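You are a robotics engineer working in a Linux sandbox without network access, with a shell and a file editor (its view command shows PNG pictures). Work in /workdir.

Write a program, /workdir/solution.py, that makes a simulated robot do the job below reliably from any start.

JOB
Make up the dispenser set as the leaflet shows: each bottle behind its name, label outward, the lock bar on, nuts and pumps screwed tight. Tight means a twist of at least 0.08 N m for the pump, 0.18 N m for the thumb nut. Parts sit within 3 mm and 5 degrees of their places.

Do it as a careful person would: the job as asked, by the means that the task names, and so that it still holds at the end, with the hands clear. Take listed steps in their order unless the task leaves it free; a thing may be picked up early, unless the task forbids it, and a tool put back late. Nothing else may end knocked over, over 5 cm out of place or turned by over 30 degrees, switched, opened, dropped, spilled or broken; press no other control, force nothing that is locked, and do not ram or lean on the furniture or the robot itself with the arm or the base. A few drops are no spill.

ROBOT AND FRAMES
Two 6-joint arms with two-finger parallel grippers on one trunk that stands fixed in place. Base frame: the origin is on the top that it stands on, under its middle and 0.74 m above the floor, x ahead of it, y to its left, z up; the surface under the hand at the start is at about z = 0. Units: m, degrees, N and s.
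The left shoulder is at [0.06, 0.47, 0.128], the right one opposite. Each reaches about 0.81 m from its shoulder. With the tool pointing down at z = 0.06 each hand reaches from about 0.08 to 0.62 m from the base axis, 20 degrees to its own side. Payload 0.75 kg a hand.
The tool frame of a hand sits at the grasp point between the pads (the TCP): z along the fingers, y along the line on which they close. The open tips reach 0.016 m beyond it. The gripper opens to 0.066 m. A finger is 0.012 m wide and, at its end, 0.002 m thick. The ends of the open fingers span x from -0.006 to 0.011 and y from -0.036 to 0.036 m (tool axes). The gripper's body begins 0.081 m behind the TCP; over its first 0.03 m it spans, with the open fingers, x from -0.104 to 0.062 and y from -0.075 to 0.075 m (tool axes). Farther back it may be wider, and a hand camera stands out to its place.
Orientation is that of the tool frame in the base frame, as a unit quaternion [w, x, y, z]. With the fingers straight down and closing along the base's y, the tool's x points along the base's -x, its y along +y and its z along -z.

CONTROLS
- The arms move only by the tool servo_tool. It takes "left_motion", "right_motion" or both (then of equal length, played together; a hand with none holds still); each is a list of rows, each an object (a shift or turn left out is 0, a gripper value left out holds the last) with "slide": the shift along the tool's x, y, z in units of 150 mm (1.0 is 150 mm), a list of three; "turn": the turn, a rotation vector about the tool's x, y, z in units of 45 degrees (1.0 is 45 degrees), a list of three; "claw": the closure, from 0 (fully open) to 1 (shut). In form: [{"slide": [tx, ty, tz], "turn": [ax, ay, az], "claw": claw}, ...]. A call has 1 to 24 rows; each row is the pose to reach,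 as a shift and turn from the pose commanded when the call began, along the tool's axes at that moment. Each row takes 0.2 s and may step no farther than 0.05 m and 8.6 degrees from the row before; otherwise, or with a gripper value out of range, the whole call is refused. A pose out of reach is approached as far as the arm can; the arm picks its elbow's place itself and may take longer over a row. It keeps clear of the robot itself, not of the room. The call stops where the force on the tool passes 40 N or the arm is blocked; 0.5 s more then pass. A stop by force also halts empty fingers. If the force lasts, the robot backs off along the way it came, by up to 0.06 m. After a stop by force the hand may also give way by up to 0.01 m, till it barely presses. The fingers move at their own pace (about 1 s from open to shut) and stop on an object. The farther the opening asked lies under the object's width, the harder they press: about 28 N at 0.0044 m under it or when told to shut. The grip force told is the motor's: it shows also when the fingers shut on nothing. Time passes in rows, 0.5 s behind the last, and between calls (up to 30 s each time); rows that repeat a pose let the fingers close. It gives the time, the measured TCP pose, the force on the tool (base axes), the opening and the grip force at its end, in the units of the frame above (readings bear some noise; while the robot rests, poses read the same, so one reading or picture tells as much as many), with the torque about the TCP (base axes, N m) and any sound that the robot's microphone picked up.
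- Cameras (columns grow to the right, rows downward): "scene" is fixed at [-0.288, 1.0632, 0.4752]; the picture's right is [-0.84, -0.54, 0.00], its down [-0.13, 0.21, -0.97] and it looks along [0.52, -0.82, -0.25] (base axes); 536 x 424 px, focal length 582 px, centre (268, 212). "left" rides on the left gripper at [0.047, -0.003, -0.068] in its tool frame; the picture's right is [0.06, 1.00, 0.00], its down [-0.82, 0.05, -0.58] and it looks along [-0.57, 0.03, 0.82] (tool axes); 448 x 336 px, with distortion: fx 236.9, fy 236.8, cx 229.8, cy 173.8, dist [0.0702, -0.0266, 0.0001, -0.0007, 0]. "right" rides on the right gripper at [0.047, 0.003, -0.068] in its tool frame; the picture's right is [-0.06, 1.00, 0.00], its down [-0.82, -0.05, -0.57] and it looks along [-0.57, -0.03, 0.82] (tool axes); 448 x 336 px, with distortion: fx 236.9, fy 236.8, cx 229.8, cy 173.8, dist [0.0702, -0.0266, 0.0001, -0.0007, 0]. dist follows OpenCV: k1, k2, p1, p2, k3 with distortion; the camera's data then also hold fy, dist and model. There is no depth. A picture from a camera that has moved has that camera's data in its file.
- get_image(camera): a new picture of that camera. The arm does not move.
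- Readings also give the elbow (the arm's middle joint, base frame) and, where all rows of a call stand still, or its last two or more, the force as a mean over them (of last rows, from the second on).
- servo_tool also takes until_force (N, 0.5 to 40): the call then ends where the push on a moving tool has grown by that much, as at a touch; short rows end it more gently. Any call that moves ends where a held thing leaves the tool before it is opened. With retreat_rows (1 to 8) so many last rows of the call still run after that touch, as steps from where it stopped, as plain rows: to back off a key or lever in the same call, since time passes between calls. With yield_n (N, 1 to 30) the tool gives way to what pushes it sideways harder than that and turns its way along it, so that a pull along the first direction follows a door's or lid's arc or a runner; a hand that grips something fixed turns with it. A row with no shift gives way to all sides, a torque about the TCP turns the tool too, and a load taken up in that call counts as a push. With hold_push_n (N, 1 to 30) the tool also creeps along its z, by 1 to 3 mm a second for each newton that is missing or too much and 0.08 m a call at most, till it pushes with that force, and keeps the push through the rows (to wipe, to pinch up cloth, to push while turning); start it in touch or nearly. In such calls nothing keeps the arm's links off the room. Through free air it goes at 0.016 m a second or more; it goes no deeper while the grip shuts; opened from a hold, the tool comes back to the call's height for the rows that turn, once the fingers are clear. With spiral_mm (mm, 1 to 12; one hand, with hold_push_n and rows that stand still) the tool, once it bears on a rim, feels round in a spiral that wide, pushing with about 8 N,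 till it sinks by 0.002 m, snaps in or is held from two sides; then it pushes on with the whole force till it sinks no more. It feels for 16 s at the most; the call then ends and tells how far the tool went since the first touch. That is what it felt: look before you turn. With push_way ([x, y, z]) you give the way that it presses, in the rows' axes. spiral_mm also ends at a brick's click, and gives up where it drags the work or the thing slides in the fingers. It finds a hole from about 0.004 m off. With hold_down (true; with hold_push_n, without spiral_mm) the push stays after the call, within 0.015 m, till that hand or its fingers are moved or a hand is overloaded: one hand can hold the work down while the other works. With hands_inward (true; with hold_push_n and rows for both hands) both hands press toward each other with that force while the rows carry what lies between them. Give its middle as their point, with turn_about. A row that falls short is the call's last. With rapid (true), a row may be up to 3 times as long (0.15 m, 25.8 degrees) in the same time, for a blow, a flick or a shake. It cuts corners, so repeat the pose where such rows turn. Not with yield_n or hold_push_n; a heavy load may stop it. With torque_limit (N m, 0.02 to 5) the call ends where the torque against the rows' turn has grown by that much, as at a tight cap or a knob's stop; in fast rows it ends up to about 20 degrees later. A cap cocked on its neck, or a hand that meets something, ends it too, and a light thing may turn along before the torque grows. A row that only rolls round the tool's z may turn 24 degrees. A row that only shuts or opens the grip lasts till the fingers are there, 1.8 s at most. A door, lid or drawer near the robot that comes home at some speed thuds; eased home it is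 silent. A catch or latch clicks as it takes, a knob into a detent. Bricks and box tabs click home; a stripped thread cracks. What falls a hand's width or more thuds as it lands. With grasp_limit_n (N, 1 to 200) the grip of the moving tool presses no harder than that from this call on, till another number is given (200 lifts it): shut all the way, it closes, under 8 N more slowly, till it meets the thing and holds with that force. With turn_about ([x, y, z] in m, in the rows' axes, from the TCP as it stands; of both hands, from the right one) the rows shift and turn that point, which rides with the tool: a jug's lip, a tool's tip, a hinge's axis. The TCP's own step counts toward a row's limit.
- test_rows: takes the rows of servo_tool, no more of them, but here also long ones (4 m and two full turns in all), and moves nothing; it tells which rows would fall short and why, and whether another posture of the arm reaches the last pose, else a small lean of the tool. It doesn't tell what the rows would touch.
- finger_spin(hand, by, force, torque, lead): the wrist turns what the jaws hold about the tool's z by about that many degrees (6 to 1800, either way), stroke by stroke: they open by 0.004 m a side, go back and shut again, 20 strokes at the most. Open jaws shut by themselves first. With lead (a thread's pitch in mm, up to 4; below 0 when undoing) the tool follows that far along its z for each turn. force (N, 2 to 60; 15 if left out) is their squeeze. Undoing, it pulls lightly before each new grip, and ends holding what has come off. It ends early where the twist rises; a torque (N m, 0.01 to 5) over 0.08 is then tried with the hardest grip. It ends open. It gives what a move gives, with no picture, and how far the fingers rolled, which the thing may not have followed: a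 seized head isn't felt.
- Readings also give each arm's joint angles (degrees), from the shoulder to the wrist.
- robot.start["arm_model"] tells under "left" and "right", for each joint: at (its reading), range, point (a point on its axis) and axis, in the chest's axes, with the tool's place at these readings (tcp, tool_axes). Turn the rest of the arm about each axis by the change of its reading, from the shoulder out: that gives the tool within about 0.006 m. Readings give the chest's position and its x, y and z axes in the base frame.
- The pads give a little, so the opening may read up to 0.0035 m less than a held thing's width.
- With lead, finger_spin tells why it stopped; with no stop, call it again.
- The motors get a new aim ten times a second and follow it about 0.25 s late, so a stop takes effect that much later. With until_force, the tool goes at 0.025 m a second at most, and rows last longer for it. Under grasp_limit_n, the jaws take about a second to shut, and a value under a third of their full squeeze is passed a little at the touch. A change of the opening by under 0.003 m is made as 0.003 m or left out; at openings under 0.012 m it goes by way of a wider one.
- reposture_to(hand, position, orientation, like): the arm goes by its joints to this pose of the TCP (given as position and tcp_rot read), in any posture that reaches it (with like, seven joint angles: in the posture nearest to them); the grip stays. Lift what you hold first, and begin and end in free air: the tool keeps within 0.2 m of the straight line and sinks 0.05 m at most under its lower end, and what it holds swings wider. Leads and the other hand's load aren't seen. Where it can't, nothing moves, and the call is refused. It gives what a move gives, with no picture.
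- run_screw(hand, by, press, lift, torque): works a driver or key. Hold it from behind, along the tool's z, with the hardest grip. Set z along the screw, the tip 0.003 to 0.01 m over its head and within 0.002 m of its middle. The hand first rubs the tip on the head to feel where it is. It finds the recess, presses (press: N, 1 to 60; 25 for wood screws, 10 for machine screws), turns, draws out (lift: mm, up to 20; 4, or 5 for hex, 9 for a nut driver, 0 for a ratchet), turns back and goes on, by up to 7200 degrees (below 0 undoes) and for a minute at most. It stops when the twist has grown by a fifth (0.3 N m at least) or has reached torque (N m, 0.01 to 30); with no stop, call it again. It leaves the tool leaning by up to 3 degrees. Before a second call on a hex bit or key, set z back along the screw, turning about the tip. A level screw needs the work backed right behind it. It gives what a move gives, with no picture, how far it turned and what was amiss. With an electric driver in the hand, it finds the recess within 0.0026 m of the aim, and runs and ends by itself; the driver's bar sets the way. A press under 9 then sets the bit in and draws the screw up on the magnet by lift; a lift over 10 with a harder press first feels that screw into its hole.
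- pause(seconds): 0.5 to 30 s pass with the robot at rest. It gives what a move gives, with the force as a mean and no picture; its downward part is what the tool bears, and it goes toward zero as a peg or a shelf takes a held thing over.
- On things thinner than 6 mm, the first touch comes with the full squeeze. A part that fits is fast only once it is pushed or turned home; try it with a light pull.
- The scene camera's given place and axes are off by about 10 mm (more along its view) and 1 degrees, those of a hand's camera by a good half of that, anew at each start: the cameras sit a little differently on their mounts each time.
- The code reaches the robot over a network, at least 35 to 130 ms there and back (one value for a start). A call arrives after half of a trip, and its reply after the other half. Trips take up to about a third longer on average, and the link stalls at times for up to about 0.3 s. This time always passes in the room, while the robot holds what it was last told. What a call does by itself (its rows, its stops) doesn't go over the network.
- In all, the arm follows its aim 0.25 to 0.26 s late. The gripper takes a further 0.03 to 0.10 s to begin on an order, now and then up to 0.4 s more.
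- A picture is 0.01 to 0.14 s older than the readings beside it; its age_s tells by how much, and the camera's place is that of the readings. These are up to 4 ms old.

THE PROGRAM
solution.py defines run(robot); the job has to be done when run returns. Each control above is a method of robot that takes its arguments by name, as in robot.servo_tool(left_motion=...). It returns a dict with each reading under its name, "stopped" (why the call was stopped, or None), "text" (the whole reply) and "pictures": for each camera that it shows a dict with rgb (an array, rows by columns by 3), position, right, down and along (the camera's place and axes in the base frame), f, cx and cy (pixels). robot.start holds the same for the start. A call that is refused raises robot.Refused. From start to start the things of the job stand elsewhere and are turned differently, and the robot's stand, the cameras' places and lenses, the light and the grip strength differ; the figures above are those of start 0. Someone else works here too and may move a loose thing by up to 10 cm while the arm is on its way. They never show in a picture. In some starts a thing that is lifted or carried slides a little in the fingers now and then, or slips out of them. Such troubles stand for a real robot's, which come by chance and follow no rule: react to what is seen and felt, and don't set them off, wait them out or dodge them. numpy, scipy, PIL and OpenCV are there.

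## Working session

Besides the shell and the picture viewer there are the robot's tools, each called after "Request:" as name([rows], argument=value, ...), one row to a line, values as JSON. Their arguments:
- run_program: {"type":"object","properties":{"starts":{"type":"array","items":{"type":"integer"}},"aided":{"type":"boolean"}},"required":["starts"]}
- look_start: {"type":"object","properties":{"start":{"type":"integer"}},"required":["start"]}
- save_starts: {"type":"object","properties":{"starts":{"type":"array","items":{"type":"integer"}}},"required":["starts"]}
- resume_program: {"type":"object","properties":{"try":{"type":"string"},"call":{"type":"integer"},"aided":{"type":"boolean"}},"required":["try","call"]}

Start 0 reads:
time_s: 0.0
left_position: [0.3017, 0.1848, 0.2431]
left_tcp_rot: [-0.007, 0.003, 1.0, 0.008]
left_wrist_force: [-0.6, 0.4, 0.0]
left_wrist_torque: [0.02, 0.02, 0.02]
left_opening: 0.066
left_finger_force: 0.0
left_joint angles: [49.8, 3.7, 0.0, 82.7, 0.0, 94.9, 49.4]
left_elbow: [0.1109, 0.4101, 0.4242]
right_position: [0.3286, -0.1269, 0.2417]
right_tcp_rot: [-0.007, -0.003, 1.0, -0.01]
right_wrist_force: [-0.4, -0.4, -0.6]
right_wrist_torque: [0.03, -0.04, 0.0]
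right_opening: 0.066
right_finger_force: 0.0
right_joint angles: [51.9, 16.8, 0.0, 64.9, 0.0, 99.7, 51.6]
right_elbow: [0.149, -0.357, 0.398]
chest position: [0.0002, -0.0002, 0.128]
chest axes: [[1.0, 0.0, 0.0], [0.0, 1.0, 0.0], [0.0, 0.0, 1.0]]
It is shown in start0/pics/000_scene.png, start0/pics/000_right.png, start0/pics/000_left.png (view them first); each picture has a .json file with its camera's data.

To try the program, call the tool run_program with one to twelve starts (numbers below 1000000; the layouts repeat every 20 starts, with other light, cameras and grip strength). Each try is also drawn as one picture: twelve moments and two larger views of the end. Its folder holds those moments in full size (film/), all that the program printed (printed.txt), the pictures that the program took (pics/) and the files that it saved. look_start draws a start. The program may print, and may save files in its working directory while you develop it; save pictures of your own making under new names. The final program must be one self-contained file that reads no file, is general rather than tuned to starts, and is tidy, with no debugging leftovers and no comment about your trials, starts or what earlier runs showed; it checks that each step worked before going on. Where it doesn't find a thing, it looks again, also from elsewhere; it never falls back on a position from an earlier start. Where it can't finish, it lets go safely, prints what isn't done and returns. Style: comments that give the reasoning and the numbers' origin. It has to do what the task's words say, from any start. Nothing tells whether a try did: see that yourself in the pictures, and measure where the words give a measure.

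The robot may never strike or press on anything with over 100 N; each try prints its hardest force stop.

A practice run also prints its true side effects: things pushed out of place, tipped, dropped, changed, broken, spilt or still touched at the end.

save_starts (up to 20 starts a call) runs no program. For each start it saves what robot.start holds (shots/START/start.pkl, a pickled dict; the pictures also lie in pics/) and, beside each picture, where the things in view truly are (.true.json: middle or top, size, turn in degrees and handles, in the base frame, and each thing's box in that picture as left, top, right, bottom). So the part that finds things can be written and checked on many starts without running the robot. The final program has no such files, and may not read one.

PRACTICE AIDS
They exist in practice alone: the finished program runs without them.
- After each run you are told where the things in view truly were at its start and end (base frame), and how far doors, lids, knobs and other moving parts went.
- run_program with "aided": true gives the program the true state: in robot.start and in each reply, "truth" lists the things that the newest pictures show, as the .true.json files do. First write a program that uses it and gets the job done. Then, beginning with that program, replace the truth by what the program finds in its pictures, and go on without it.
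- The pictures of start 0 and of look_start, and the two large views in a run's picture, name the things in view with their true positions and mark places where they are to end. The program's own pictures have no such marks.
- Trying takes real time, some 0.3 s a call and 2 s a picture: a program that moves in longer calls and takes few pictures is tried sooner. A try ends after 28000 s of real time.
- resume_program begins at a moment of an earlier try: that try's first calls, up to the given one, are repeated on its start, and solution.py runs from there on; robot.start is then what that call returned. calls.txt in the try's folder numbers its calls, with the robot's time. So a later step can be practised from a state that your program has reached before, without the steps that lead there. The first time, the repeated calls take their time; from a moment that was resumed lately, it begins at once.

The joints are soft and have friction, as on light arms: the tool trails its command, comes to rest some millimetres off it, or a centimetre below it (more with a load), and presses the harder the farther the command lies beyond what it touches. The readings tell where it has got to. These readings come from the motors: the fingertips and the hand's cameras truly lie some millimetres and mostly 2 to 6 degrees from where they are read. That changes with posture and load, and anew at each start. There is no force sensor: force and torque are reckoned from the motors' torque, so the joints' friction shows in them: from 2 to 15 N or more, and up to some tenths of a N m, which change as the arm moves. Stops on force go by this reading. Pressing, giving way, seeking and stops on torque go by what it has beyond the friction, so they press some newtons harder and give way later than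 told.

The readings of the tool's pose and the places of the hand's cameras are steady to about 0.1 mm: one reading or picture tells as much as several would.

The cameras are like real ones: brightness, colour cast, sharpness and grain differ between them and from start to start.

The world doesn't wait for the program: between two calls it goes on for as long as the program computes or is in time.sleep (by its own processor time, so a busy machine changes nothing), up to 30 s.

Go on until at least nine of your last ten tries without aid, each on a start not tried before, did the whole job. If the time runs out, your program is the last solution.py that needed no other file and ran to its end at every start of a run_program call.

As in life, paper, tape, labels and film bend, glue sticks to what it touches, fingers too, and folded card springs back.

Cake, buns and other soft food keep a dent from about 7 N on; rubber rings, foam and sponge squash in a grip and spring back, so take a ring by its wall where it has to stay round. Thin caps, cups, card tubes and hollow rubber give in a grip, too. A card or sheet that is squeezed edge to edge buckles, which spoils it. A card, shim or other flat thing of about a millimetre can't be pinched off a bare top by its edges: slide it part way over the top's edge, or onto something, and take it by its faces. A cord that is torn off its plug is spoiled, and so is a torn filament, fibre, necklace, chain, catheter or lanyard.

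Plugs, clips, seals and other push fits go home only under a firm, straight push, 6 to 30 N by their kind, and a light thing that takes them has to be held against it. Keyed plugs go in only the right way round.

```bash
cd /workdir; ls -laR . | head -50; cat start0/pics/*.json; nproc; free -g; python3 -V; pip list 2>/dev/null
```

```text
.:
total 16
drwxr-xr-x  4 agent agent 4096 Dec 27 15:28 .
drwxr-xr-x 22 root  root  4096 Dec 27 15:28 ..
drwxr-xr-x  2 agent agent 4096 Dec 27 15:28 pics
drwxr-xr-x  3 agent agent 4096 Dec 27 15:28 start0

./pics:
total 8
drwxr-xr-x 2 agent agent 4096 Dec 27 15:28 .
drwxr-xr-x 4 agent agent 4096 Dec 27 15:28 ..

./start0:
total 12
drwxr-xr-x 3 agent agent 4096 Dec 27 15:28 .
drwxr-xr-x 4 agent agent 4096 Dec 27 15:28 ..
drwxr-xr-x 2 agent agent 4096 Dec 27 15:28 pics

./start0/pics:
total 816
drwxr-xr-x 2 agent agent   4096 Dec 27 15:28 .
drwxr-xr-x 3 agent agent   4096 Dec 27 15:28 ..
-rw-r--r-- 1 agent agent    275 Jan  1  1970 000_left.json
-rw-r--r-- 1 agent agent 240693 Jan  1  1970 000_left.png
-rw-r--r-- 1 agent agent    278 Jan  1  1970 000_right.json
-rw-r--r-- 1 agent agent 207073 Jan  1  1970 000_right.png
-rw-r--r-- 1 agent agent    199 Jan  1  1970 000_scene.json
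-rw-r--r-- 1 agent agent 361516 Jan  1  1970 000_scene.png
{"position": [0.2548, 0.1815, 0.3118], "right": [-0.0554, 0.9984, 0.0155], "down": [0.824, 0.0369, 0.5655], "along": [0.564, 0.0442, -0.8247], "f": 236.9, "cx": 229.8, "cy": 173.8, "fy": 236.8, "dist": [0.0702, -0.0266, 0.0001, -0.0007, 0], "model": "radial", "age_s": 0.026}{"position": [0.2827, -0.1228, 0.3102], "right": [0.0533, 0.9983, -0.0214], "down": [0.8245, -0.032, 0.565], "along": [0.5634, -0.0478, -0.8248], "f": 236.9, "cx": 229.8, "cy": 173.8, "fy": 236.8, "dist": [0.0702, -0.0266, 0.0001, -0.0007, 0], "model": "radial", "age_s": 0.048}{"position": [-0.288, 1.0632, 0.4752], "right": [-0.8412, -0.5408, 0.0], "down": [-0.1329, 0.2066, -0.9694], "along": [0.5242, -0.8154, -0.2457], "f": 582.5, "cx": 268.0, "cy": 212.0, "age_s": 0.033}2
               total        used        free      shared  buff/cache   available
Mem:               3           0           3           0           0           3
Swap:              0           0           0
Python 3.13.15
```

View /workdir/start0/pics/000_scene.png

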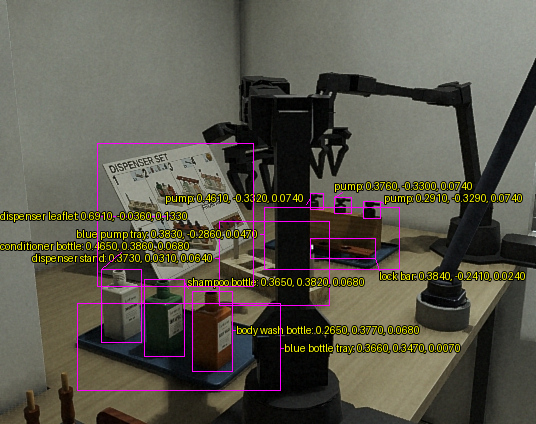

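View /workdir/start0/pics/000_right.png

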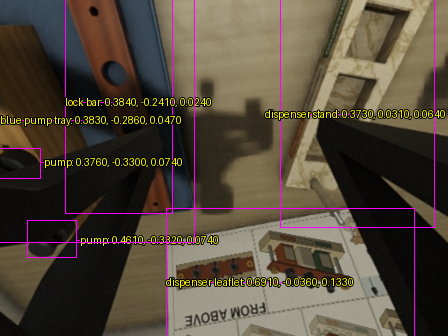

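View /workdir/start0/pics/000_left.png

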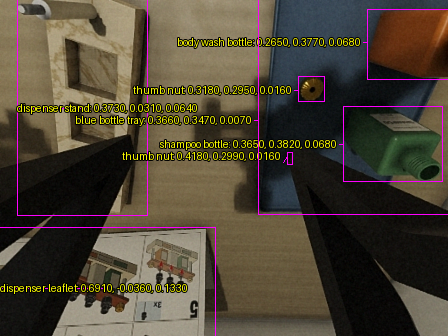

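Request:
save_starts(starts=[0,1,2,3,4,5,6,7,8,9,10,11,12,13,14,15,16,17,18,19])

```text
shots/0: start.pkl, pics/000_scene.true.json, pics/000_right.true.json, pics/000_left.true.json
shots/1: start.pkl, pics/000_scene.true.json, pics/000_right.true.json, pics/000_left.true.json
shots/2: start.pkl, pics/000_scene.true.json, pics/000_right.true.json, pics/000_left.true.json
shots/3: start.pkl, pics/000_scene.true.json, pics/000_right.true.json, pics/000_left.true.json
shots/4: start.pkl, pics/000_scene.true.json, pics/000_right.true.json, pics/000_left.true.json
shots/5: start.pkl, pics/000_scene.true.json, pics/000_right.true.json, pics/000_left.true.json
shots/6: start.pkl, pics/000_scene.true.json, pics/000_right.true.json, pics/000_left.true.json
shots/7: start.pkl, pics/000_scene.true.json, pics/000_right.true.json, pics/000_left.true.json
shots/8: start.pkl, pics/000_scene.true.json, pics/000_right.true.json, pics/000_left.true.json
shots/9: start.pkl, pics/000_scene.true.json, pics/000_right.true.json, pics/000_left.true.json
shots/10: start.pkl, pics/000_scene.true.json, pics/000_right.true.json, pics/000_left.true.json
shots/11: start.pkl, pics/000_scene.true.json, pics/000_right.true.json, pics/000_left.true.json
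shots/12: start.pkl, pics/000_scene.true.json, pics/000_right.true.json, pics/000_left.true.json
shots/13: start.pkl, pics/000_scene.true.json, pics/000_right.true.json, pics/000_left.true.json
shots/14: start.pkl, pics/000_scene.true.json, pics/000_right.true.json, pics/000_left.true.json
shots/15: start.pkl, pics/000_scene.true.json, pics/000_right.true.json, pics/000_left.true.json
shots/16: start.pkl, pics/000_scene.true.json, pics/000_right.true.json, pics/000_left.true.json
shots/17: start.pkl, pics/000_scene.true.json, pics/000_right.true.json, pics/000_left.true.json
shots/18: start.pkl, pics/000_scene.true.json, pics/000_right.true.json, pics/000_left.true.json
shots/19: start.pkl, pics/000_scene.true.json, pics/000_right.true.json, pics/000_left.true.json
```

```bash
cd /workdir; ls -R shots/0; cat shots/0/pics/000_scene.true.json; echo; cat shots/0/pics/000_left.true.json; echo; python3 -c "
import pickle,pprint
d=pickle.load(open('shots/0/start.pkl','rb'))
for k,v in d.items():
    if k=='pictures':
        for c,p in v.items(): print(c,{a:(b if a!='rgb' else b.shape) for a,b in p.items()})
    else: print(k,':',v)
"; python3 -c "
import numpy, scipy, PIL, cv2
print(numpy.__version__, scipy.__version__, PIL.__version__, cv2.__version__)"; python3 -c "import matplotlib" ; python3 -c "import torch"; python3 -c "import sklearn"; which gcc g++ cc
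```

```text
shots/0:
pics
start.pkl

shots/0/pics:
000_left.json
000_left.png
000_left.true.json
000_right.json
000_right.png
000_right.true.json
000_scene.json
000_scene.png
000_scene.true.json
{"time_s": 0.0, "things": [{"name": "dispenser stand", "centre": [0.373, 0.031, 0.064], "size": [0.274, 0.08, 0.128], "yaw": -15.0, "tilt": 0, "foot_top_z": [0.0, 0.128], "box": [219, 221, 329, 305]}, {"name": "shampoo bottle", "centre": [0.365, 0.382, 0.068], "size": [0.048, 0.048, 0.123], "yaw": -88.0, "tilt": 0, "foot_top_z": [0.006, 0.129], "box": [144, 279, 184, 356]}, {"name": "conditioner bottle", "centre": [0.465, 0.386, 0.068], "size": [0.048, 0.048, 0.123], "yaw": -88.0, "tilt": 0, "foot_top_z": [0.006, 0.129], "box": [101, 269, 141, 342]}, {"name": "body wash bottle", "centre": [0.265, 0.377, 0.068], "size": [0.048, 0.048, 0.123], "yaw": -88.0, "tilt": 0, "foot_top_z": [0.006, 0.129], "box": [192, 291, 232, 371]}, {"name": "lock bar", "centre": [0.384, -0.241, 0.024], "size": [0.274, 0.044, 0.008], "yaw": -1.0, "tilt": 0, "foot_top_z": [0.02, 0.028], "box": [310, 238, 375, 258]}, {"name": "pump", "centre": [0.291, -0.329, 0.074], "size": [0.032, 0.045, 0.12], "yaw": -91.0, "tilt": 0, "foot_top_z": [0.014, 0.134], "box": [363, 201, 380, 218]}, {"name": "pump", "centre": [0.376, -0.33, 0.074], "size": [0.032, 0.045, 0.12], "yaw": -91.0, "tilt": 0, "foot_top_z": [0.014, 0.134], "box": [334, 197, 351, 213]}, {"name": "pump", "centre": [0.461, -0.332, 0.074], "size": [0.032, 0.045, 0.12], "yaw": -91.0, "tilt": 0, "foot_top_z": [0.014, 0.134], "box": [310, 193, 323, 209]}, {"name": "thumb nut", "centre": [0.318, 0.295, 0.016], "size": [0.026, 0.026, 0.019], "yaw": 2.0, "tilt": 0, "foot_top_z": [0.006, 0.025]}, {"name": "thumb nut", "centre": [0.418, 0.299, 0.016], "size": [0.026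, 0.026, 0.019], "yaw": 2.0, "tilt": 0, "foot_top_z": [0.006, 0.025]}, {"name": "blue pump tray", "centre": [0.383, -0.286, 0.047], "size": [0.2, 0.31, 0.094], "yaw": -91.0, "tilt": 0, "foot_top_z": [0.0, 0.094], "box": [264, 207, 399, 269]}, {"name": "blue bottle tray", "centre": [0.366, 0.347, 0.007], "size": [0.2, 0.31, 0.014], "yaw": -88.0, "tilt": 0, "foot_top_z": [0.0, 0.014], "box": [77, 303, 280, 390]}, {"name": "dispenser leaflet", "centre": [0.691, -0.036, 0.133], "size": [0.42, 0.193, 0.265], "yaw": -85.0, "tilt": 0, "foot_top_z": [0.0, 0.265], "box": [97, 143, 253, 286]}]}
{"time_s": 0.0, "things": [{"name": "dispenser stand", "centre": [0.373, 0.031, 0.064], "size": [0.274, 0.08, 0.128], "yaw": -15.0, "tilt": 0, "foot_top_z": [0.0, 0.128], "box": [17, -4, 147, 215]}, {"name": "shampoo bottle", "centre": [0.365, 0.382, 0.068], "size": [0.048, 0.048, 0.123], "yaw": -88.0, "tilt": 0, "foot_top_z": [0.006, 0.129], "box": [343, 106, 442, 181]}, {"name": "conditioner bottle", "centre": [0.465, 0.386, 0.068], "size": [0.048, 0.048, 0.123], "yaw": -88.0, "tilt": 0, "foot_top_z": [0.006, 0.129]}, {"name": "body wash bottle", "centre": [0.265, 0.377, 0.068], "size": [0.048, 0.048, 0.123], "yaw": -88.0, "tilt": 0, "foot_top_z": [0.006, 0.129], "box": [367, 9, 469, 79]}, {"name": "lock bar", "centre": [0.384, -0.241, 0.024], "size": [0.274, 0.044, 0.008], "yaw": -1.0, "tilt": 0, "foot_top_z": [0.02, 0.028]}, {"name": "pump", "centre": [0.291, -0.329, 0.074], "size": [0.032, 0.045, 0.12], "yaw": -91.0, "tilt": 0, "foot_top_z": [0.014, 0.134]}, {"name": "pump", "centre": [0.376, -0.33, 0.074], "size": [0.032, 0.045, 0.12], "yaw": -91.0, "tilt": 0, "foot_top_z": [0.014, 0.134]}, {"name": "pump", "centre": [0.461, -0.332, 0.074], "size": [0.032, 0.045, 0.12], "yaw": -91.0,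 "tilt": 0, "foot_top_z": [0.014, 0.134]}, {"name": "thumb nut", "centre": [0.318, 0.295, 0.016], "size": [0.026, 0.026, 0.019], "yaw": 2.0, "tilt": 0, "foot_top_z": [0.006, 0.025], "box": [298, 76, 324, 101]}, {"name": "thumb nut", "centre": [0.418, 0.299, 0.016], "size": [0.026, 0.026, 0.019], "yaw": 2.0, "tilt": 0, "foot_top_z": [0.006, 0.025], "box": [287, 152, 292, 164]}, {"name": "blue pump tray", "centre": [0.383, -0.286, 0.047], "size": [0.2, 0.31, 0.094], "yaw": -91.0, "tilt": 0, "foot_top_z": [0.0, 0.094]}, {"name": "blue bottle tray", "centre": [0.366, 0.347, 0.007], "size": [0.2, 0.31, 0.014], "yaw": -88.0, "tilt": 0, "foot_top_z": [0.0, 0.014], "box": [258, -4, 469, 214]}, {"name": "dispenser leaflet", "centre": [0.691, -0.036, 0.133], "size": [0.42, 0.193, 0.265], "yaw": -85.0, "tilt": 0, "foot_top_z": [0.0, 0.265], "box": [-10, 227, 215, 352]}]}
stopped : None
text : time_s: 0.0
left_position: [0.3017, 0.1848, 0.2431]
left_tcp_rot: [-0.007, 0.003, 1.0, 0.008]
left_wrist_force: [-0.6, 0.4, 0.0]
left_wrist_torque: [0.02, 0.02, 0.02]
left_opening: 0.066
left_finger_force: 0.0
left_joint angles: [49.8, 3.7, 0.0, 82.7, 0.0, 94.9, 49.4]
left_elbow: [0.1109, 0.4101, 0.4242]
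right_position: [0.3286, -0.1269, 0.2417]
right_tcp_rot: [-0.007, -0.003, 1.0, -0.01]
right_wrist_force: [-0.4, -0.4, -0.6]
right_wrist_torque: [0.03, -0.04, 0.0]
right_opening: 0.066
right_finger_force: 0.0
right_joint angles: [51.9, 16.8, 0.0, 64.9, 0.0, 99.7, 51.6]
right_elbow: [0.149, -0.357, 0.398]
chest position: [0.0002, -0.0002, 0.128]
chest axes: [[1.0, 0.0, 0.0], [0.0, 1.0, 0.0], [0.0, 0.0, 1.0]]
time_s : 0.0
left_position : [0.3017, 0.1848, 0.2431]
left_tcp_rot : [-0.007, 0.003, 1.0, 0.008]
left_wrist_force : [-0.6, 0.4, 0.0]
left_wrist_torque : [0.02, 0.02, 0.02]
left_opening : 0.066
left_finger_force : 0.0
left_joint angles : [49.8, 3.7, 0.0, 82.7, 0.0, 94.9, 49.4]
left_elbow : [0.1109, 0.4101, 0.4242]
right_position : [0.3286, -0.1269, 0.2417]
right_tcp_rot : [-0.007, -0.003, 1.0, -0.01]
right_wrist_force : [-0.4, -0.4, -0.6]
right_wrist_torque : [0.03, -0.04, 0.0]
right_opening : 0.066
right_finger_force : 0.0
right_joint angles : [51.9, 16.8, 0.0, 64.9, 0.0, 99.7, 51.6]
right_elbow : [0.149, -0.357, 0.398]
chest position : [0.0002, -0.0002, 0.128]
chest axes : [[1.0, 0.0, 0.0], [0.0, 1.0, 0.0], [0.0, 0.0, 1.0]]
scene {'position': array([-0.288 ,  1.0632,  0.4752]), 'right': array([-0.8412, -0.5408,  0.    ]), 'down': array([-0.1329,  0.2066, -0.9694]), 'along': array([ 0.5242, -0.8154, -0.2457]), 'f': 582.5, 'cx': 268.0, 'cy': 212.0, 'age_s': 0.033, 'rgb': (424, 536, 3)}
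right {'position': array([ 0.2827, -0.1228,  0.3102]), 'right': array([ 0.0533,  0.9983, -0.0214]), 'down': array([ 0.8245, -0.032 ,  0.565 ]), 'along': array([ 0.5634, -0.0478, -0.8248]), 'f': 236.9, 'cx': 229.8, 'cy': 173.8, 'fy': 236.8, 'dist': array([ 0.0702, -0.0266,  0.0001, -0.0007,  0.    ]), 'model': 'radial', 'age_s': 0.048, 'rgb': (336, 448, 3)}
left {'position': array([0.2548, 0.1815, 0.3118]), 'right': array([-0.0554,  0.9984,  0.0155]), 'down': array([0.824 , 0.0369, 0.5655]), 'along': array([ 0.564 ,  0.0442, -0.8247]), 'f': 236.9, 'cx': 229.8, 'cy': 173.8, 'fy': 236.8, 'dist': array([ 0.0702, -0.0266,  0.0001, -0.0007,  0.    ]), 'model': 'radial', 'age_s': 0.026, 'rgb': (336, 448, 3)}
arm_model : {'left': {'at': [49.75, 3.67, 0.0, 82.67, 0.02, 94.88, 49.42], 'range': [[-175.0, 175.0], [-104.0, 70.0], [0.0, 0.0], [2.0, 178.0], [-175.0, 175.0], [-105.0, 126.0], [-175.0, 175.0]], 'point': [[0.06, 0.47, -0.048], [0.06, 0.47, 0.0], [0.06, 0.47, 0.0], [0.1108, 0.41, 0.2956], [0.2398, 0.2576, 0.3084], [0.3043, 0.1815, 0.3148], [0.3028, 0.1832, 0.21]], 'axis': [[0.0, 0.0, -1.0], [0.7632, 0.6461, 0.0], [0.0, 0.0, 0.0], [0.7632, 0.6461, 0.0], [-0.6448, 0.7617, -0.0638], [0.7632, 0.6461, -0.0003], [0.014, -0.0161, 0.9998]], 'slides': [False, False, False, False, False, False, False], 'tcp': [0.3015, 0.1847, 0.1151], 'tool_axes': [[-0.9999, 0.0049, 0.0133], [0.0051, 0.9999, 0.0161], [-0.0132, 0.0161, -0.9998]]}, 'right': {'at': [51.94, 16.79, 0.0, 64.88, -0.02, 99.74, 51.57], 'range': [[-175.0, 175.0], [-104.0, 70.0], [0.0, 0.0], [2.0, 178.0], [-175.0, 175.0], [-105.0, 126.0], [-175.0, 175.0]], 'point': [[0.06, -0.47, -0.048], [0.06, -0.47, 0.0], [0.06, -0.47, 0.0], [0.1486, -0.3569, 0.27], [0.2705, -0.2011, 0.299], [0.3315, -0.1232, 0.3135], [0.33, -0.1252, 0.2088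]], 'axis': [[0.0, 0.0, 1.0], [-0.7874, 0.6164, 0.0], [0.0, 0.0, 0.0], [-0.7874, 0.6164, 0.0], [0.6099, 0.7791, 0.145], [-0.7874, 0.6165, -0.0003], [-0.0148, -0.0194, -0.9997]], 'slides': [False, False, False, False, False, False, False], 'tcp': [0.3287, -0.127, 0.1139], 'tool_axes': [[-0.9999, -0.0055, 0.0142], [-0.0058, 0.9998, -0.0193], [-0.014, -0.0194, -0.9997]]}}
2.3.5 1.16.1 12.3.0 4.12.0Traceback (most recent call last):
  File "<string>", line 1, in <module>
    import matplotlib
ModuleNotFoundError: No module named 'matplotlib'
Traceback (most recent call last):
  File "<string>", line 1, in <module>
    import torch
ModuleNotFoundError: No module named 'torch'
Traceback (most recent call last):
  File "<string>", line 1, in <module>
    import sklearn
ModuleNotFoundError: No module named 'sklearn'
which: no gcc in (/usr/local/sbin:/usr/local/bin:/usr/sbin:/usr/bin:/sbin:/bin)
which: no g++ in (/usr/local/sbin:/usr/local/bin:/usr/sbin:/usr/bin:/sbin:/bin)
which: no cc in (/usr/local/sbin:/usr/local/bin:/usr/sbin:/usr/bin:/sbin:/bin)
```

```bash
cd /workdir; mkdir -p tmp; cat > tmp/sheet.py <<'E'
import pickle,numpy as np,cv2,json
for cam in ['scene','left','right']:
    ims=[]
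    for s in range(20):
        d=pickle.load(open(f'shots/{s}/start.pkl','rb'))
        im=d['pictures'][cam]['rgb'][:,:,::-1].copy()
        im=cv2.resize(im,(400,300),interpolation=cv2.INTER_AREA)
        cv2.putText(im,str(s),(5,20),0,0.7,(0,255,255),2)
        ims.append(im)
    cv2.imwrite(f'tmp/sheet_{cam}.png',np.vstack([np.hstack(ims[i*5:i*5+5]) for i in range(4)]))
for s in range(20):
    t=json.load(open(f'shots/{s}/pics/000_scene.true.json'))['things']
    d=pickle.load(open(f'shots/{s}/start.pkl','rb'))
    print('---',s,d['left_position'],d['right_position'],d['chest position'],d['pictures']['scene']['position'],d['pictures']['left']['f'],d['pictures']['left']['rgb'].shape)
    if s<6:
      for x in t: print('  ',x['name'],x['centre'],x['size'],x['yaw'])
    else:
      print('; '.join(f"{x['name'].split()[0] if 'tray' not in x['name'] and 'disp' not in x['name'] else x['name'].split()[1]} {x['centre'][:2]} {x['yaw']:.0f}" for x in t))
E
python3 tmp/sheet.py
```

```text
--- 0 [0.3017, 0.1848, 0.2431] [0.3286, -0.1269, 0.2417] [0.0002, -0.0002, 0.128] [-0.288   1.0632  0.4752] 236.9 (336, 448, 3)
   dispenser stand [0.373, 0.031, 0.064] [0.274, 0.08, 0.128] -15.0
   shampoo bottle [0.365, 0.382, 0.068] [0.048, 0.048, 0.123] -88.0
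   conditioner bottle [0.465, 0.386, 0.068] [0.048, 0.048, 0.123] -88.0
   body wash bottle [0.265, 0.377, 0.068] [0.048, 0.048, 0.123] -88.0
   lock bar [0.384, -0.241, 0.024] [0.274, 0.044, 0.008] -1.0
   pump [0.291, -0.329, 0.074] [0.032, 0.045, 0.12] -91.0
   pump [0.376, -0.33, 0.074] [0.032, 0.045, 0.12] -91.0
   pump [0.461, -0.332, 0.074] [0.032, 0.045, 0.12] -91.0
   thumb nut [0.318, 0.295, 0.016] [0.026, 0.026, 0.019] 2.0
   thumb nut [0.418, 0.299, 0.016] [0.026, 0.026, 0.019] 2.0
   blue pump tray [0.383, -0.286, 0.047] [0.2, 0.31, 0.094] -91.0
   blue bottle tray [0.366, 0.347, 0.007] [0.2, 0.31, 0.014] -88.0
   dispenser leaflet [0.691, -0.036, 0.133] [0.42, 0.193, 0.265] -85.0
--- 1 [0.2992, 0.1901, 0.2665] [0.3372, -0.1008, 0.2419] [0.0001, 0.0001, 0.1281] [0.0658 0.7462 1.1206] 236.9 (336, 448, 3)
   dispenser stand [0.319, 0.011, 0.064] [0.274, 0.08, 0.128] -6.0
   shampoo bottle [0.38, 0.36, 0.068] [0.048, 0.048, 0.123] -92.0
   conditioner bottle [0.48, 0.356, 0.068] [0.048, 0.048, 0.123] -92.0
   body wash bottle [0.28, 0.364, 0.068] [0.048, 0.048, 0.123] -92.0
   lock bar [0.377, -0.172, 0.024] [0.274, 0.044, 0.008] -8.0
   pump [0.274, -0.249, 0.074] [0.032, 0.045, 0.12] -98.0
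   pump [0.358, -0.26, 0.074] [0.032, 0.045, 0.12] -98.0
   pump [0.443, -0.271, 0.074] [0.032, 0.045, 0.12] -98.0
   thumb nut [0.327, 0.277, 0.016] [0.026, 0.026, 0.019] -2.0
   thumb nut [0.427, 0.273, 0.016] [0.026, 0.026, 0.019] -2.0
   blue pump tray [0.371, -0.216, 0.047] [0.2, 0.31, 0.094] -98.0
   blue bottle tray [0.379, 0.325, 0.007] [0.2, 0.31, 0.014] -92.0
   dispenser leaflet [0.684, 0.057, 0.133] [0.42, 0.193, 0.265] -91.0
--- 2 [0.3539, 0.2228, 0.2433] [0.2694, -0.1034, 0.2896] [-0.0001, 0.0001, 0.1282] [-0.2676  0.6271  0.4452] 236.9 (336, 448, 3)
   dispenser stand [0.334, 0.048, 0.064] [0.274, 0.08, 0.128] 0.0
   shampoo bottle [0.345, 0.354, 0.068] [0.048, 0.048, 0.123] -80.0
   conditioner bottle [0.443, 0.37, 0.068] [0.048, 0.048, 0.123] -80.0
   body wash bottle [0.246, 0.337, 0.068] [0.048, 0.048, 0.123] -80.0
   lock bar [0.37, -0.178, 0.024] [0.274, 0.044, 0.008] -7.0
   pump [0.268, -0.256, 0.074] [0.032, 0.045, 0.12] -97.0
   pump [0.353, -0.267, 0.074] [0.032, 0.045, 0.12] -97.0
   pump [0.437, -0.277, 0.074] [0.032, 0.045, 0.12] -97.0
   thumb nut [0.31, 0.261, 0.016] [0.026, 0.026, 0.019] 10.0
   thumb nut [0.408, 0.278, 0.016] [0.026, 0.026, 0.019] 10.0
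   blue bottle tray [0.35, 0.319, 0.007] [0.2, 0.31, 0.014] -80.0
   blue pump tray [0.365, -0.223, 0.047] [0.2, 0.31, 0.094] -97.0
   dispenser leaflet [0.698, -0.009, 0.133] [0.42, 0.193, 0.265] -83.0
--- 3 [0.318, 0.1547, 0.2627] [0.3319, -0.1188, 0.2674] [0.0, -0.0, 0.1278] [-0.0138  1.1299  1.368 ] 236.9 (336, 448, 3)
   dispenser stand [0.352, 0.051, 0.064] [0.274, 0.08, 0.128] -176.0
   shampoo bottle [0.349, 0.391, 0.068] [0.048, 0.048, 0.123] -72.0
   conditioner bottle [0.444, 0.422, 0.068] [0.048, 0.048, 0.123] -72.0
   body wash bottle [0.254, 0.36, 0.068] [0.048, 0.048, 0.123] -72.0
   lock bar [0.386, -0.247, 0.024] [0.274, 0.044, 0.008] -1.0
   pump [0.292, -0.335, 0.074] [0.032, 0.045, 0.12] -91.0
   pump [0.377, -0.337, 0.074] [0.032, 0.045, 0.12] -91.0
   pump [0.454, -0.315, 0.074] [0.032, 0.045, 0.12] -114.0
   thumb nut [0.328, 0.295, 0.016] [0.026, 0.026, 0.019] 18.0
   thumb nut [0.423, 0.326, 0.016] [0.026, 0.026, 0.019] 18.0
   blue pump tray [0.385, -0.292, 0.047] [0.2, 0.31, 0.094] -91.0
   blue bottle tray [0.36, 0.358, 0.007] [0.2, 0.31, 0.014] -72.0
   dispenser leaflet [0.685, 0.013, 0.133] [0.42, 0.193, 0.265] -99.0
--- 4 [0.3154, 0.1603, 0.243] [0.3342, -0.1111, 0.2418] [0.0, 0.0001, 0.1282] [-0.1618  0.8291  0.9836] 236.9 (336, 448, 3)
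   dispenser stand [0.397, 0.026, 0.064] [0.274, 0.08, 0.128] -111.0
   shampoo bottle [0.363, 0.393, 0.068] [0.048, 0.048, 0.123] -86.0
   conditioner bottle [0.463, 0.401, 0.068] [0.048, 0.048, 0.123] -86.0
   body wash bottle [0.264, 0.385, 0.068] [0.048, 0.048, 0.123] -86.0
   lock bar [0.342, -0.236, 0.024] [0.274, 0.044, 0.008] 12.0
   pump [0.271, -0.343, 0.074] [0.032, 0.045, 0.12] -78.0
   pump [0.355, -0.325, 0.074] [0.032, 0.045, 0.12] -78.0
   pump [0.438, -0.307, 0.074] [0.032, 0.045, 0.12] -78.0
   thumb nut [0.32, 0.305, 0.016] [0.026, 0.026, 0.019] 4.0
   thumb nut [0.42, 0.312, 0.016] [0.026, 0.026, 0.019] 4.0
   blue pump tray [0.351, -0.28, 0.047] [0.2, 0.31, 0.094] -78.0
   blue bottle tray [0.366, 0.358, 0.007] [0.2, 0.31, 0.014] -86.0
   dispenser leaflet [0.656, 0.11, 0.133] [0.42, 0.193, 0.265] -92.0
--- 5 [0.3466, 0.2344, 0.2436] [0.2722, -0.0942, 0.2866] [-0.0, -0.0001, 0.1281] [0.2071 0.7776 0.6076] 236.9 (336, 448, 3)
   dispenser stand [0.327, 0.06, 0.064] [0.274, 0.08, 0.128] 169.0
   shampoo bottle [0.361, 0.368, 0.068] [0.048, 0.048, 0.123] -97.0
   conditioner bottle [0.46, 0.357, 0.068] [0.048, 0.048, 0.123] -97.0
   body wash bottle [0.261, 0.38, 0.068] [0.048, 0.048, 0.123] -97.0
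   lock bar [0.371, -0.197, 0.024] [0.274, 0.044, 0.008] -8.0
   pump [0.268, -0.273, 0.074] [0.032, 0.045, 0.12] -98.0
   pump [0.352, -0.285, 0.074] [0.032, 0.045, 0.12] -98.0
   pump [0.436, -0.297, 0.074] [0.032, 0.045, 0.12] -98.0
   thumb nut [0.301, 0.29, 0.016] [0.026, 0.026, 0.019] -7.0
   thumb nut [0.4, 0.278, 0.016] [0.026, 0.026, 0.019] -7.0
   blue bottle tray [0.357, 0.334, 0.007] [0.2, 0.31, 0.014] -97.0
   blue pump tray [0.365, -0.241, 0.047] [0.2, 0.31, 0.094] -98.0
   dispenser leaflet [0.673, -0.012, 0.133] [0.42, 0.193, 0.265] -93.0
--- 6 [0.2899, 0.203, 0.2721] [0.2717, -0.0962, 0.2792] [0.0, -0.0001, 0.1281] [0.0365 0.5869 0.8093] 236.9 (336, 448, 3)
stand [0.381, 0.096] 20; shampoo [0.381, 0.37] -102; conditioner [0.479, 0.349] -102; body [0.283, 0.391] -102; lock [0.375, -0.207] -2; pump [0.28, -0.293] -92; pump [0.365, -0.297] -92; pump [0.45, -0.3] -92; thumb [0.315, 0.297] -12; thumb [0.412, 0.276] -12; bottle [0.374, 0.336] -102; pump [0.373, -0.252] -92; leaflet [0.674, 0.136] -92
--- 7 [0.3151, 0.1601, 0.2429] [0.3302, -0.1235, 0.2424] [-0.0, -0.0, 0.1281] [-0.1775  0.8243  0.9279] 236.9 (336, 448, 3)
stand [0.379, -0.006] 142; shampoo [0.355, 0.347] -86; conditioner [0.455, 0.354] -86; body [0.255, 0.339] -86; lock [0.382, -0.245] -6; pump [0.281, -0.325] -96; pump [0.366, -0.334] -96; pump [0.45, -0.343] -96; thumb [0.311, 0.258] 4; thumb [0.411, 0.265] 4; bottle [0.358, 0.312] -86; pump [0.377, -0.29] -96; leaflet [0.679, 0.115] -92
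--- 8 [0.3231, 0.1416, 0.2434] [0.3247, -0.1378, 0.2439] [-0.0001, 0.0, 0.1279] [-0.3714  0.8508  1.431 ] 236.9 (336, 448, 3)
stand [0.373, 0.028] -148; shampoo [0.364, 0.379] -99; conditioner [0.463, 0.364] -99; body [0.265, 0.394] -99; lock [0.338, -0.231] 18; pump [0.277, -0.344] -72; pump [0.354, -0.336] 162; pump [0.44, -0.293] -72; thumb [0.302, 0.303] -9; thumb [0.401, 0.288] -9; pump [0.351, -0.274] -72; bottle [0.359, 0.345] -99; leaflet [0.651, -0.053] -91
--- 9 [0.3484, 0.2318, 0.2444] [0.2828, -0.0525, 0.2863] [-0.0001, -0.0001, 0.1282] [0.0027 0.8216 0.4006] 236.9 (336, 448, 3)
stand [0.37, 0.033] -177; shampoo [0.343, 0.361] -100; conditioner [0.441, 0.343] -100; body [0.244, 0.379] -100; lock [0.375, -0.118] -6; pump [0.275, -0.198] -96; pump [0.347, -0.188] -63; pump [0.444, -0.215] -96; thumb [0.377, 0.268] -10; bottle [0.337, 0.326] -100; pump [0.371, -0.162] -96; leaflet [0.689, -0.02] -88
--- 10 [0.3214, 0.1474, 0.276] [0.3304, -0.1225, 0.2423] [0.0001, 0.0, 0.128] [-0.0472  0.7522  1.1008] 236.9 (336, 448, 3)
stand [0.338, -0.039] -170; shampoo [0.362, 0.378] -90; conditioner [0.462, 0.378] -90; body [0.262, 0.377] -90; lock [0.358, -0.202] 3; pump [0.271, -0.296] -87; pump [0.356, -0.292] -87; pump [0.44, -0.273] -15; thumb [0.312, 0.292] 0; thumb [0.412, 0.293] 0; pump [0.36, -0.247] -87; bottle [0.362, 0.343] -90; leaflet [0.632, 0.118] -90
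--- 11 [0.3436, 0.2378, 0.2434] [0.3419, -0.0819, 0.2413] [-0.0002, -0.0003, 0.1281] [8.0000e-04 1.5900e-01 1.3106e+00] 236.9 (336, 448, 3)
stand [0.333, 0.039] 179; shampoo [0.34, 0.354] -90; conditioner [0.44, 0.355] -90; body [0.24, 0.354] -90; lock [0.353, -0.176] 15; pump [0.289, -0.287] -75; pump [0.371, -0.264] -75; pump [0.453, -0.242] -75; thumb [0.29, 0.269] 0; thumb [0.39, 0.269] 0; bottle [0.34, 0.319] -90; pump [0.365, -0.219] -75; leaflet [0.7, 0.0] -94; spindle [0.295, 0.64] 0
--- 12 [0.3104, 0.1692, 0.2433] [0.2817, -0.0584, 0.2768] [-0.0001, 0.0, 0.1281] [0.0697 0.5405 0.8057] 236.9 (336, 448, 3)
stand [0.32, 0.081] 144; shampoo [0.371, 0.352] -89; conditioner [0.471, 0.355] -89; body [0.271, 0.35] -89; lock [0.346, -0.211] 10; pump [0.273, -0.316] -80; pump [0.356, -0.301] -80; pump [0.44, -0.286] -80; thumb [0.323, 0.266] 1; thumb [0.423, 0.269] 1; bottle [0.372, 0.317] -89; pump [0.354, -0.255] -80; leaflet [0.667, -0.104] -97
--- 13 [0.2945, 0.1969, 0.2875] [0.3368, -0.1028, 0.2416] [0.0, 0.0001, 0.128] [-0.047   0.9956  1.3905] 236.9 (336, 448, 3)
stand [0.312, 0.069] 39; shampoo [0.367, 0.349] -93; conditioner [0.467, 0.344] -93; body [0.267, 0.353] -93; lock [0.346, -0.184] 8; pump [0.268, -0.286] -82; pump [0.352, -0.274] -82; pump [0.436, -0.263] -82; thumb [0.313, 0.266] -3; thumb [0.413, 0.262] -3; pump [0.352, -0.229] -82; bottle [0.365, 0.314] -93; leaflet [0.697, -0.014] -104
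--- 14 [0.2971, 0.1931, 0.3042] [0.3421, -0.0823, 0.2414] [-0.0, 0.0, 0.1279] [0.0562 0.5526 0.8544] 236.9 (336, 448, 3)
stand [0.323, -0.001] -33; shampoo [0.341, 0.388] -89; conditioner [0.441, 0.39] -89; body [0.241, 0.387] -89; lock [0.372, -0.184] 0; pump [0.28, -0.274] -90; pump [0.365, -0.274] -90; thumb [0.292, 0.303] 1; thumb [0.392, 0.304] 1; pump [0.372, -0.229] -90; bottle [0.341, 0.354] -89; leaflet [0.69, 0.081] -83
--- 15 [0.2956, 0.1951, 0.2894] [0.3408, -0.0857, 0.2413] [-0.0, -0.0, 0.128] [-0.7631  1.2328  1.5725] 236.9 (336, 448, 3)
stand [0.349, 0.014] -178; shampoo [0.377, 0.351] -97; conditioner [0.476, 0.338] -97; body [0.278, 0.364] -97; lock [0.359, -0.166] -2; pump [0.264, -0.252] -92; pump [0.349, -0.255] -92; pump [0.434, -0.259] -92; thumb [0.316, 0.273] -7; thumb [0.415, 0.26] -7; pump [0.357, -0.211] -92; bottle [0.372, 0.317] -97; leaflet [0.685, 0.061] -86
--- 16 [0.3058, 0.1786, 0.2688] [0.3376, -0.0984, 0.2416] [0.0, 0.0001, 0.1278] [0.2161 0.7945 0.6001] 236.9 (336, 448, 3)
stand [0.326, 0.08] 7; shampoo [0.347, 0.359] -70; conditioner [0.441, 0.393] -70; body [0.253, 0.324] -70; lock [0.341, -0.143] 12; pump [0.271, -0.25] -78; pump [0.354, -0.232] -78; pump [0.437, -0.214] -78; thumb [0.33, 0.261] 20; thumb [0.423, 0.296] 20; pump [0.351, -0.187] -78; bottle [0.359, 0.326] -70; leaflet [0.689, 0.027] -94
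--- 17 [0.3093, 0.1712, 0.2425] [0.3228, -0.1413, 0.2425] [0.0001, -0.0001, 0.1279] [-0.6204  0.8976  1.139 ] 236.9 (336, 448, 3)
stand [0.315, 0.015] 75; shampoo [0.38, 0.346] -94; conditioner [0.48, 0.34] -94; body [0.28, 0.352] -94; lock [0.388, -0.198] 0; pump [0.296, -0.288] -90; pump [0.381, -0.288] -90; pump [0.466, -0.289] -90; thumb [0.325, 0.264] -4; thumb [0.424, 0.258] -4; pump [0.388, -0.243] -90; bottle [0.378, 0.311] -94; leaflet [0.677, 0.099] -89
--- 18 [0.3118, 0.1658, 0.2431] [0.3231, -0.1407, 0.243] [0.0001, -0.0, 0.1279] [0.1498 0.4858 0.8841] 236.9 (336, 448, 3)
stand [0.433, 0.025] 70; shampoo [0.362, 0.36] -88; conditioner [0.462, 0.363] -88; body [0.262, 0.356] -88; lock [0.348, -0.204] 5; pump [0.265, -0.302] -85; pump [0.349, -0.295] -85; pump [0.434, -0.287] -85; thumb [0.315, 0.273] 2; thumb [0.415, 0.277] 2; pump [0.352, -0.249] -85; bottle [0.364, 0.325] -88; leaflet [0.647, -0.031] -95
--- 19 [0.3223, 0.1459, 0.2426] [0.3271, -0.1305, 0.242] [0.0001, -0.0, 0.128] [0.2027 0.5194 0.8705] 236.9 (336, 448, 3)
stand [0.417, 0.026] 96; shampoo [0.352, 0.341] -87; conditioner [0.452, 0.346] -87; body [0.252, 0.337] -87; lock [0.368, -0.25] 6; pump [0.285, -0.348] -84; pump [0.37, -0.34] -84; pump [0.455, -0.332] -84; thumb [0.306, 0.254] 3; thumb [0.406, 0.259] 3; pump [0.372, -0.294] -84; bottle [0.354, 0.306] -87; leaflet [0.691, -0.048] -100
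```

View /workdir/tmp/sheet_scene.png

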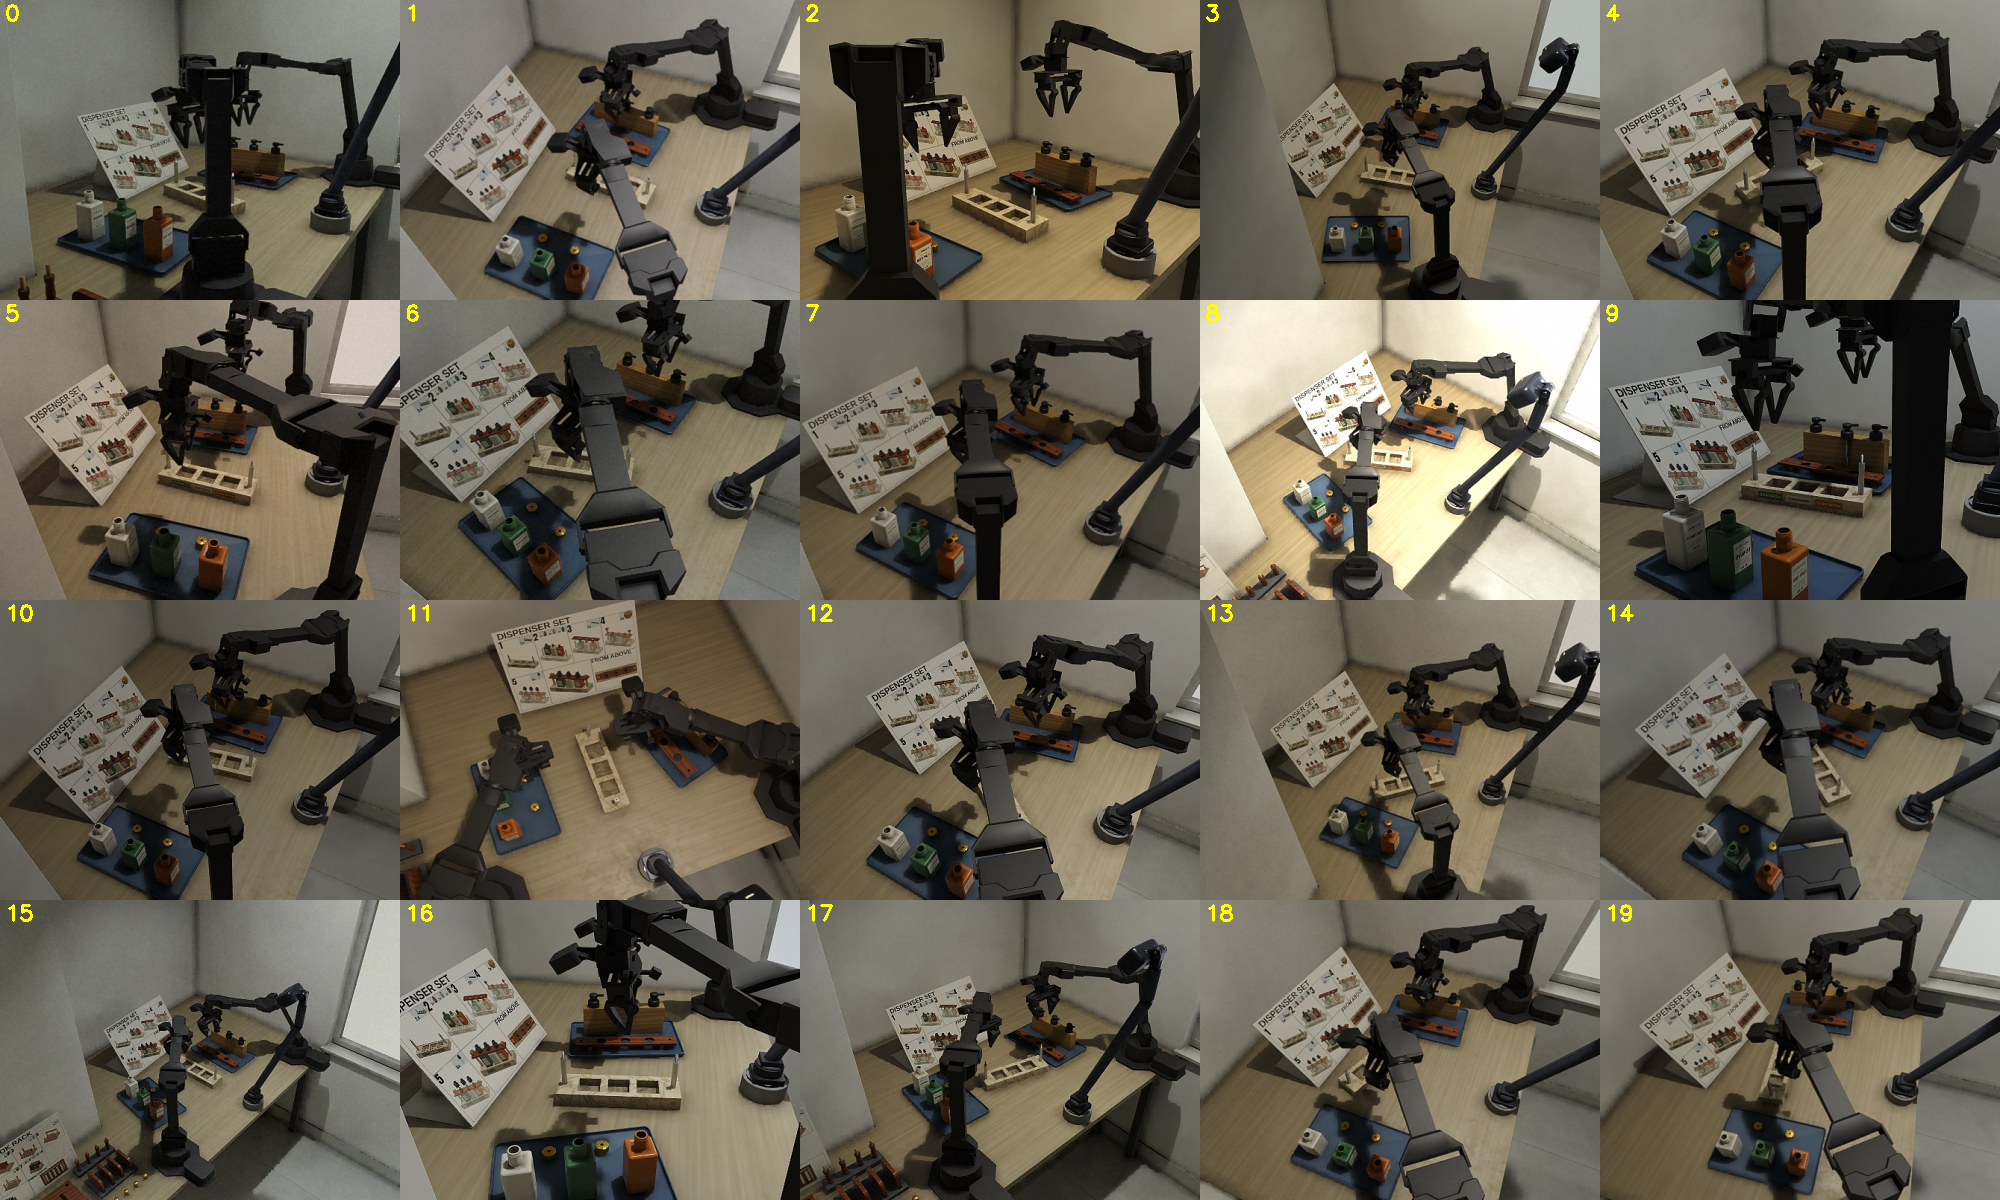

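```bash
cd /workdir; python3 -c "
import cv2,numpy as np
a=cv2.imread('shots/11/pics/000_scene.png')[0:160,110:340]
b=cv2.imread('shots/16/pics/000_scene.png')[50:330,0:200]
c=cv2.imread('shots/9/pics/000_scene.png')[130:424,80:430]
cv2.imwrite('tmp/a.png',cv2.resize(a,None,fx=5,fy=5,interpolation=cv2.INTER_CUBIC))
cv2.imwrite('tmp/c.png',(cv2.resize(c,None,fx=3.5,fy=3.5,interpolation=cv2.INTER_CUBIC)/255.)**0.7*255)
"
```

```text
[ WARN:0@0.183] global loadsave.cpp:1063 imwrite_ Unsupported depth image for selected encoder is fallbacked to CV_8U.
```

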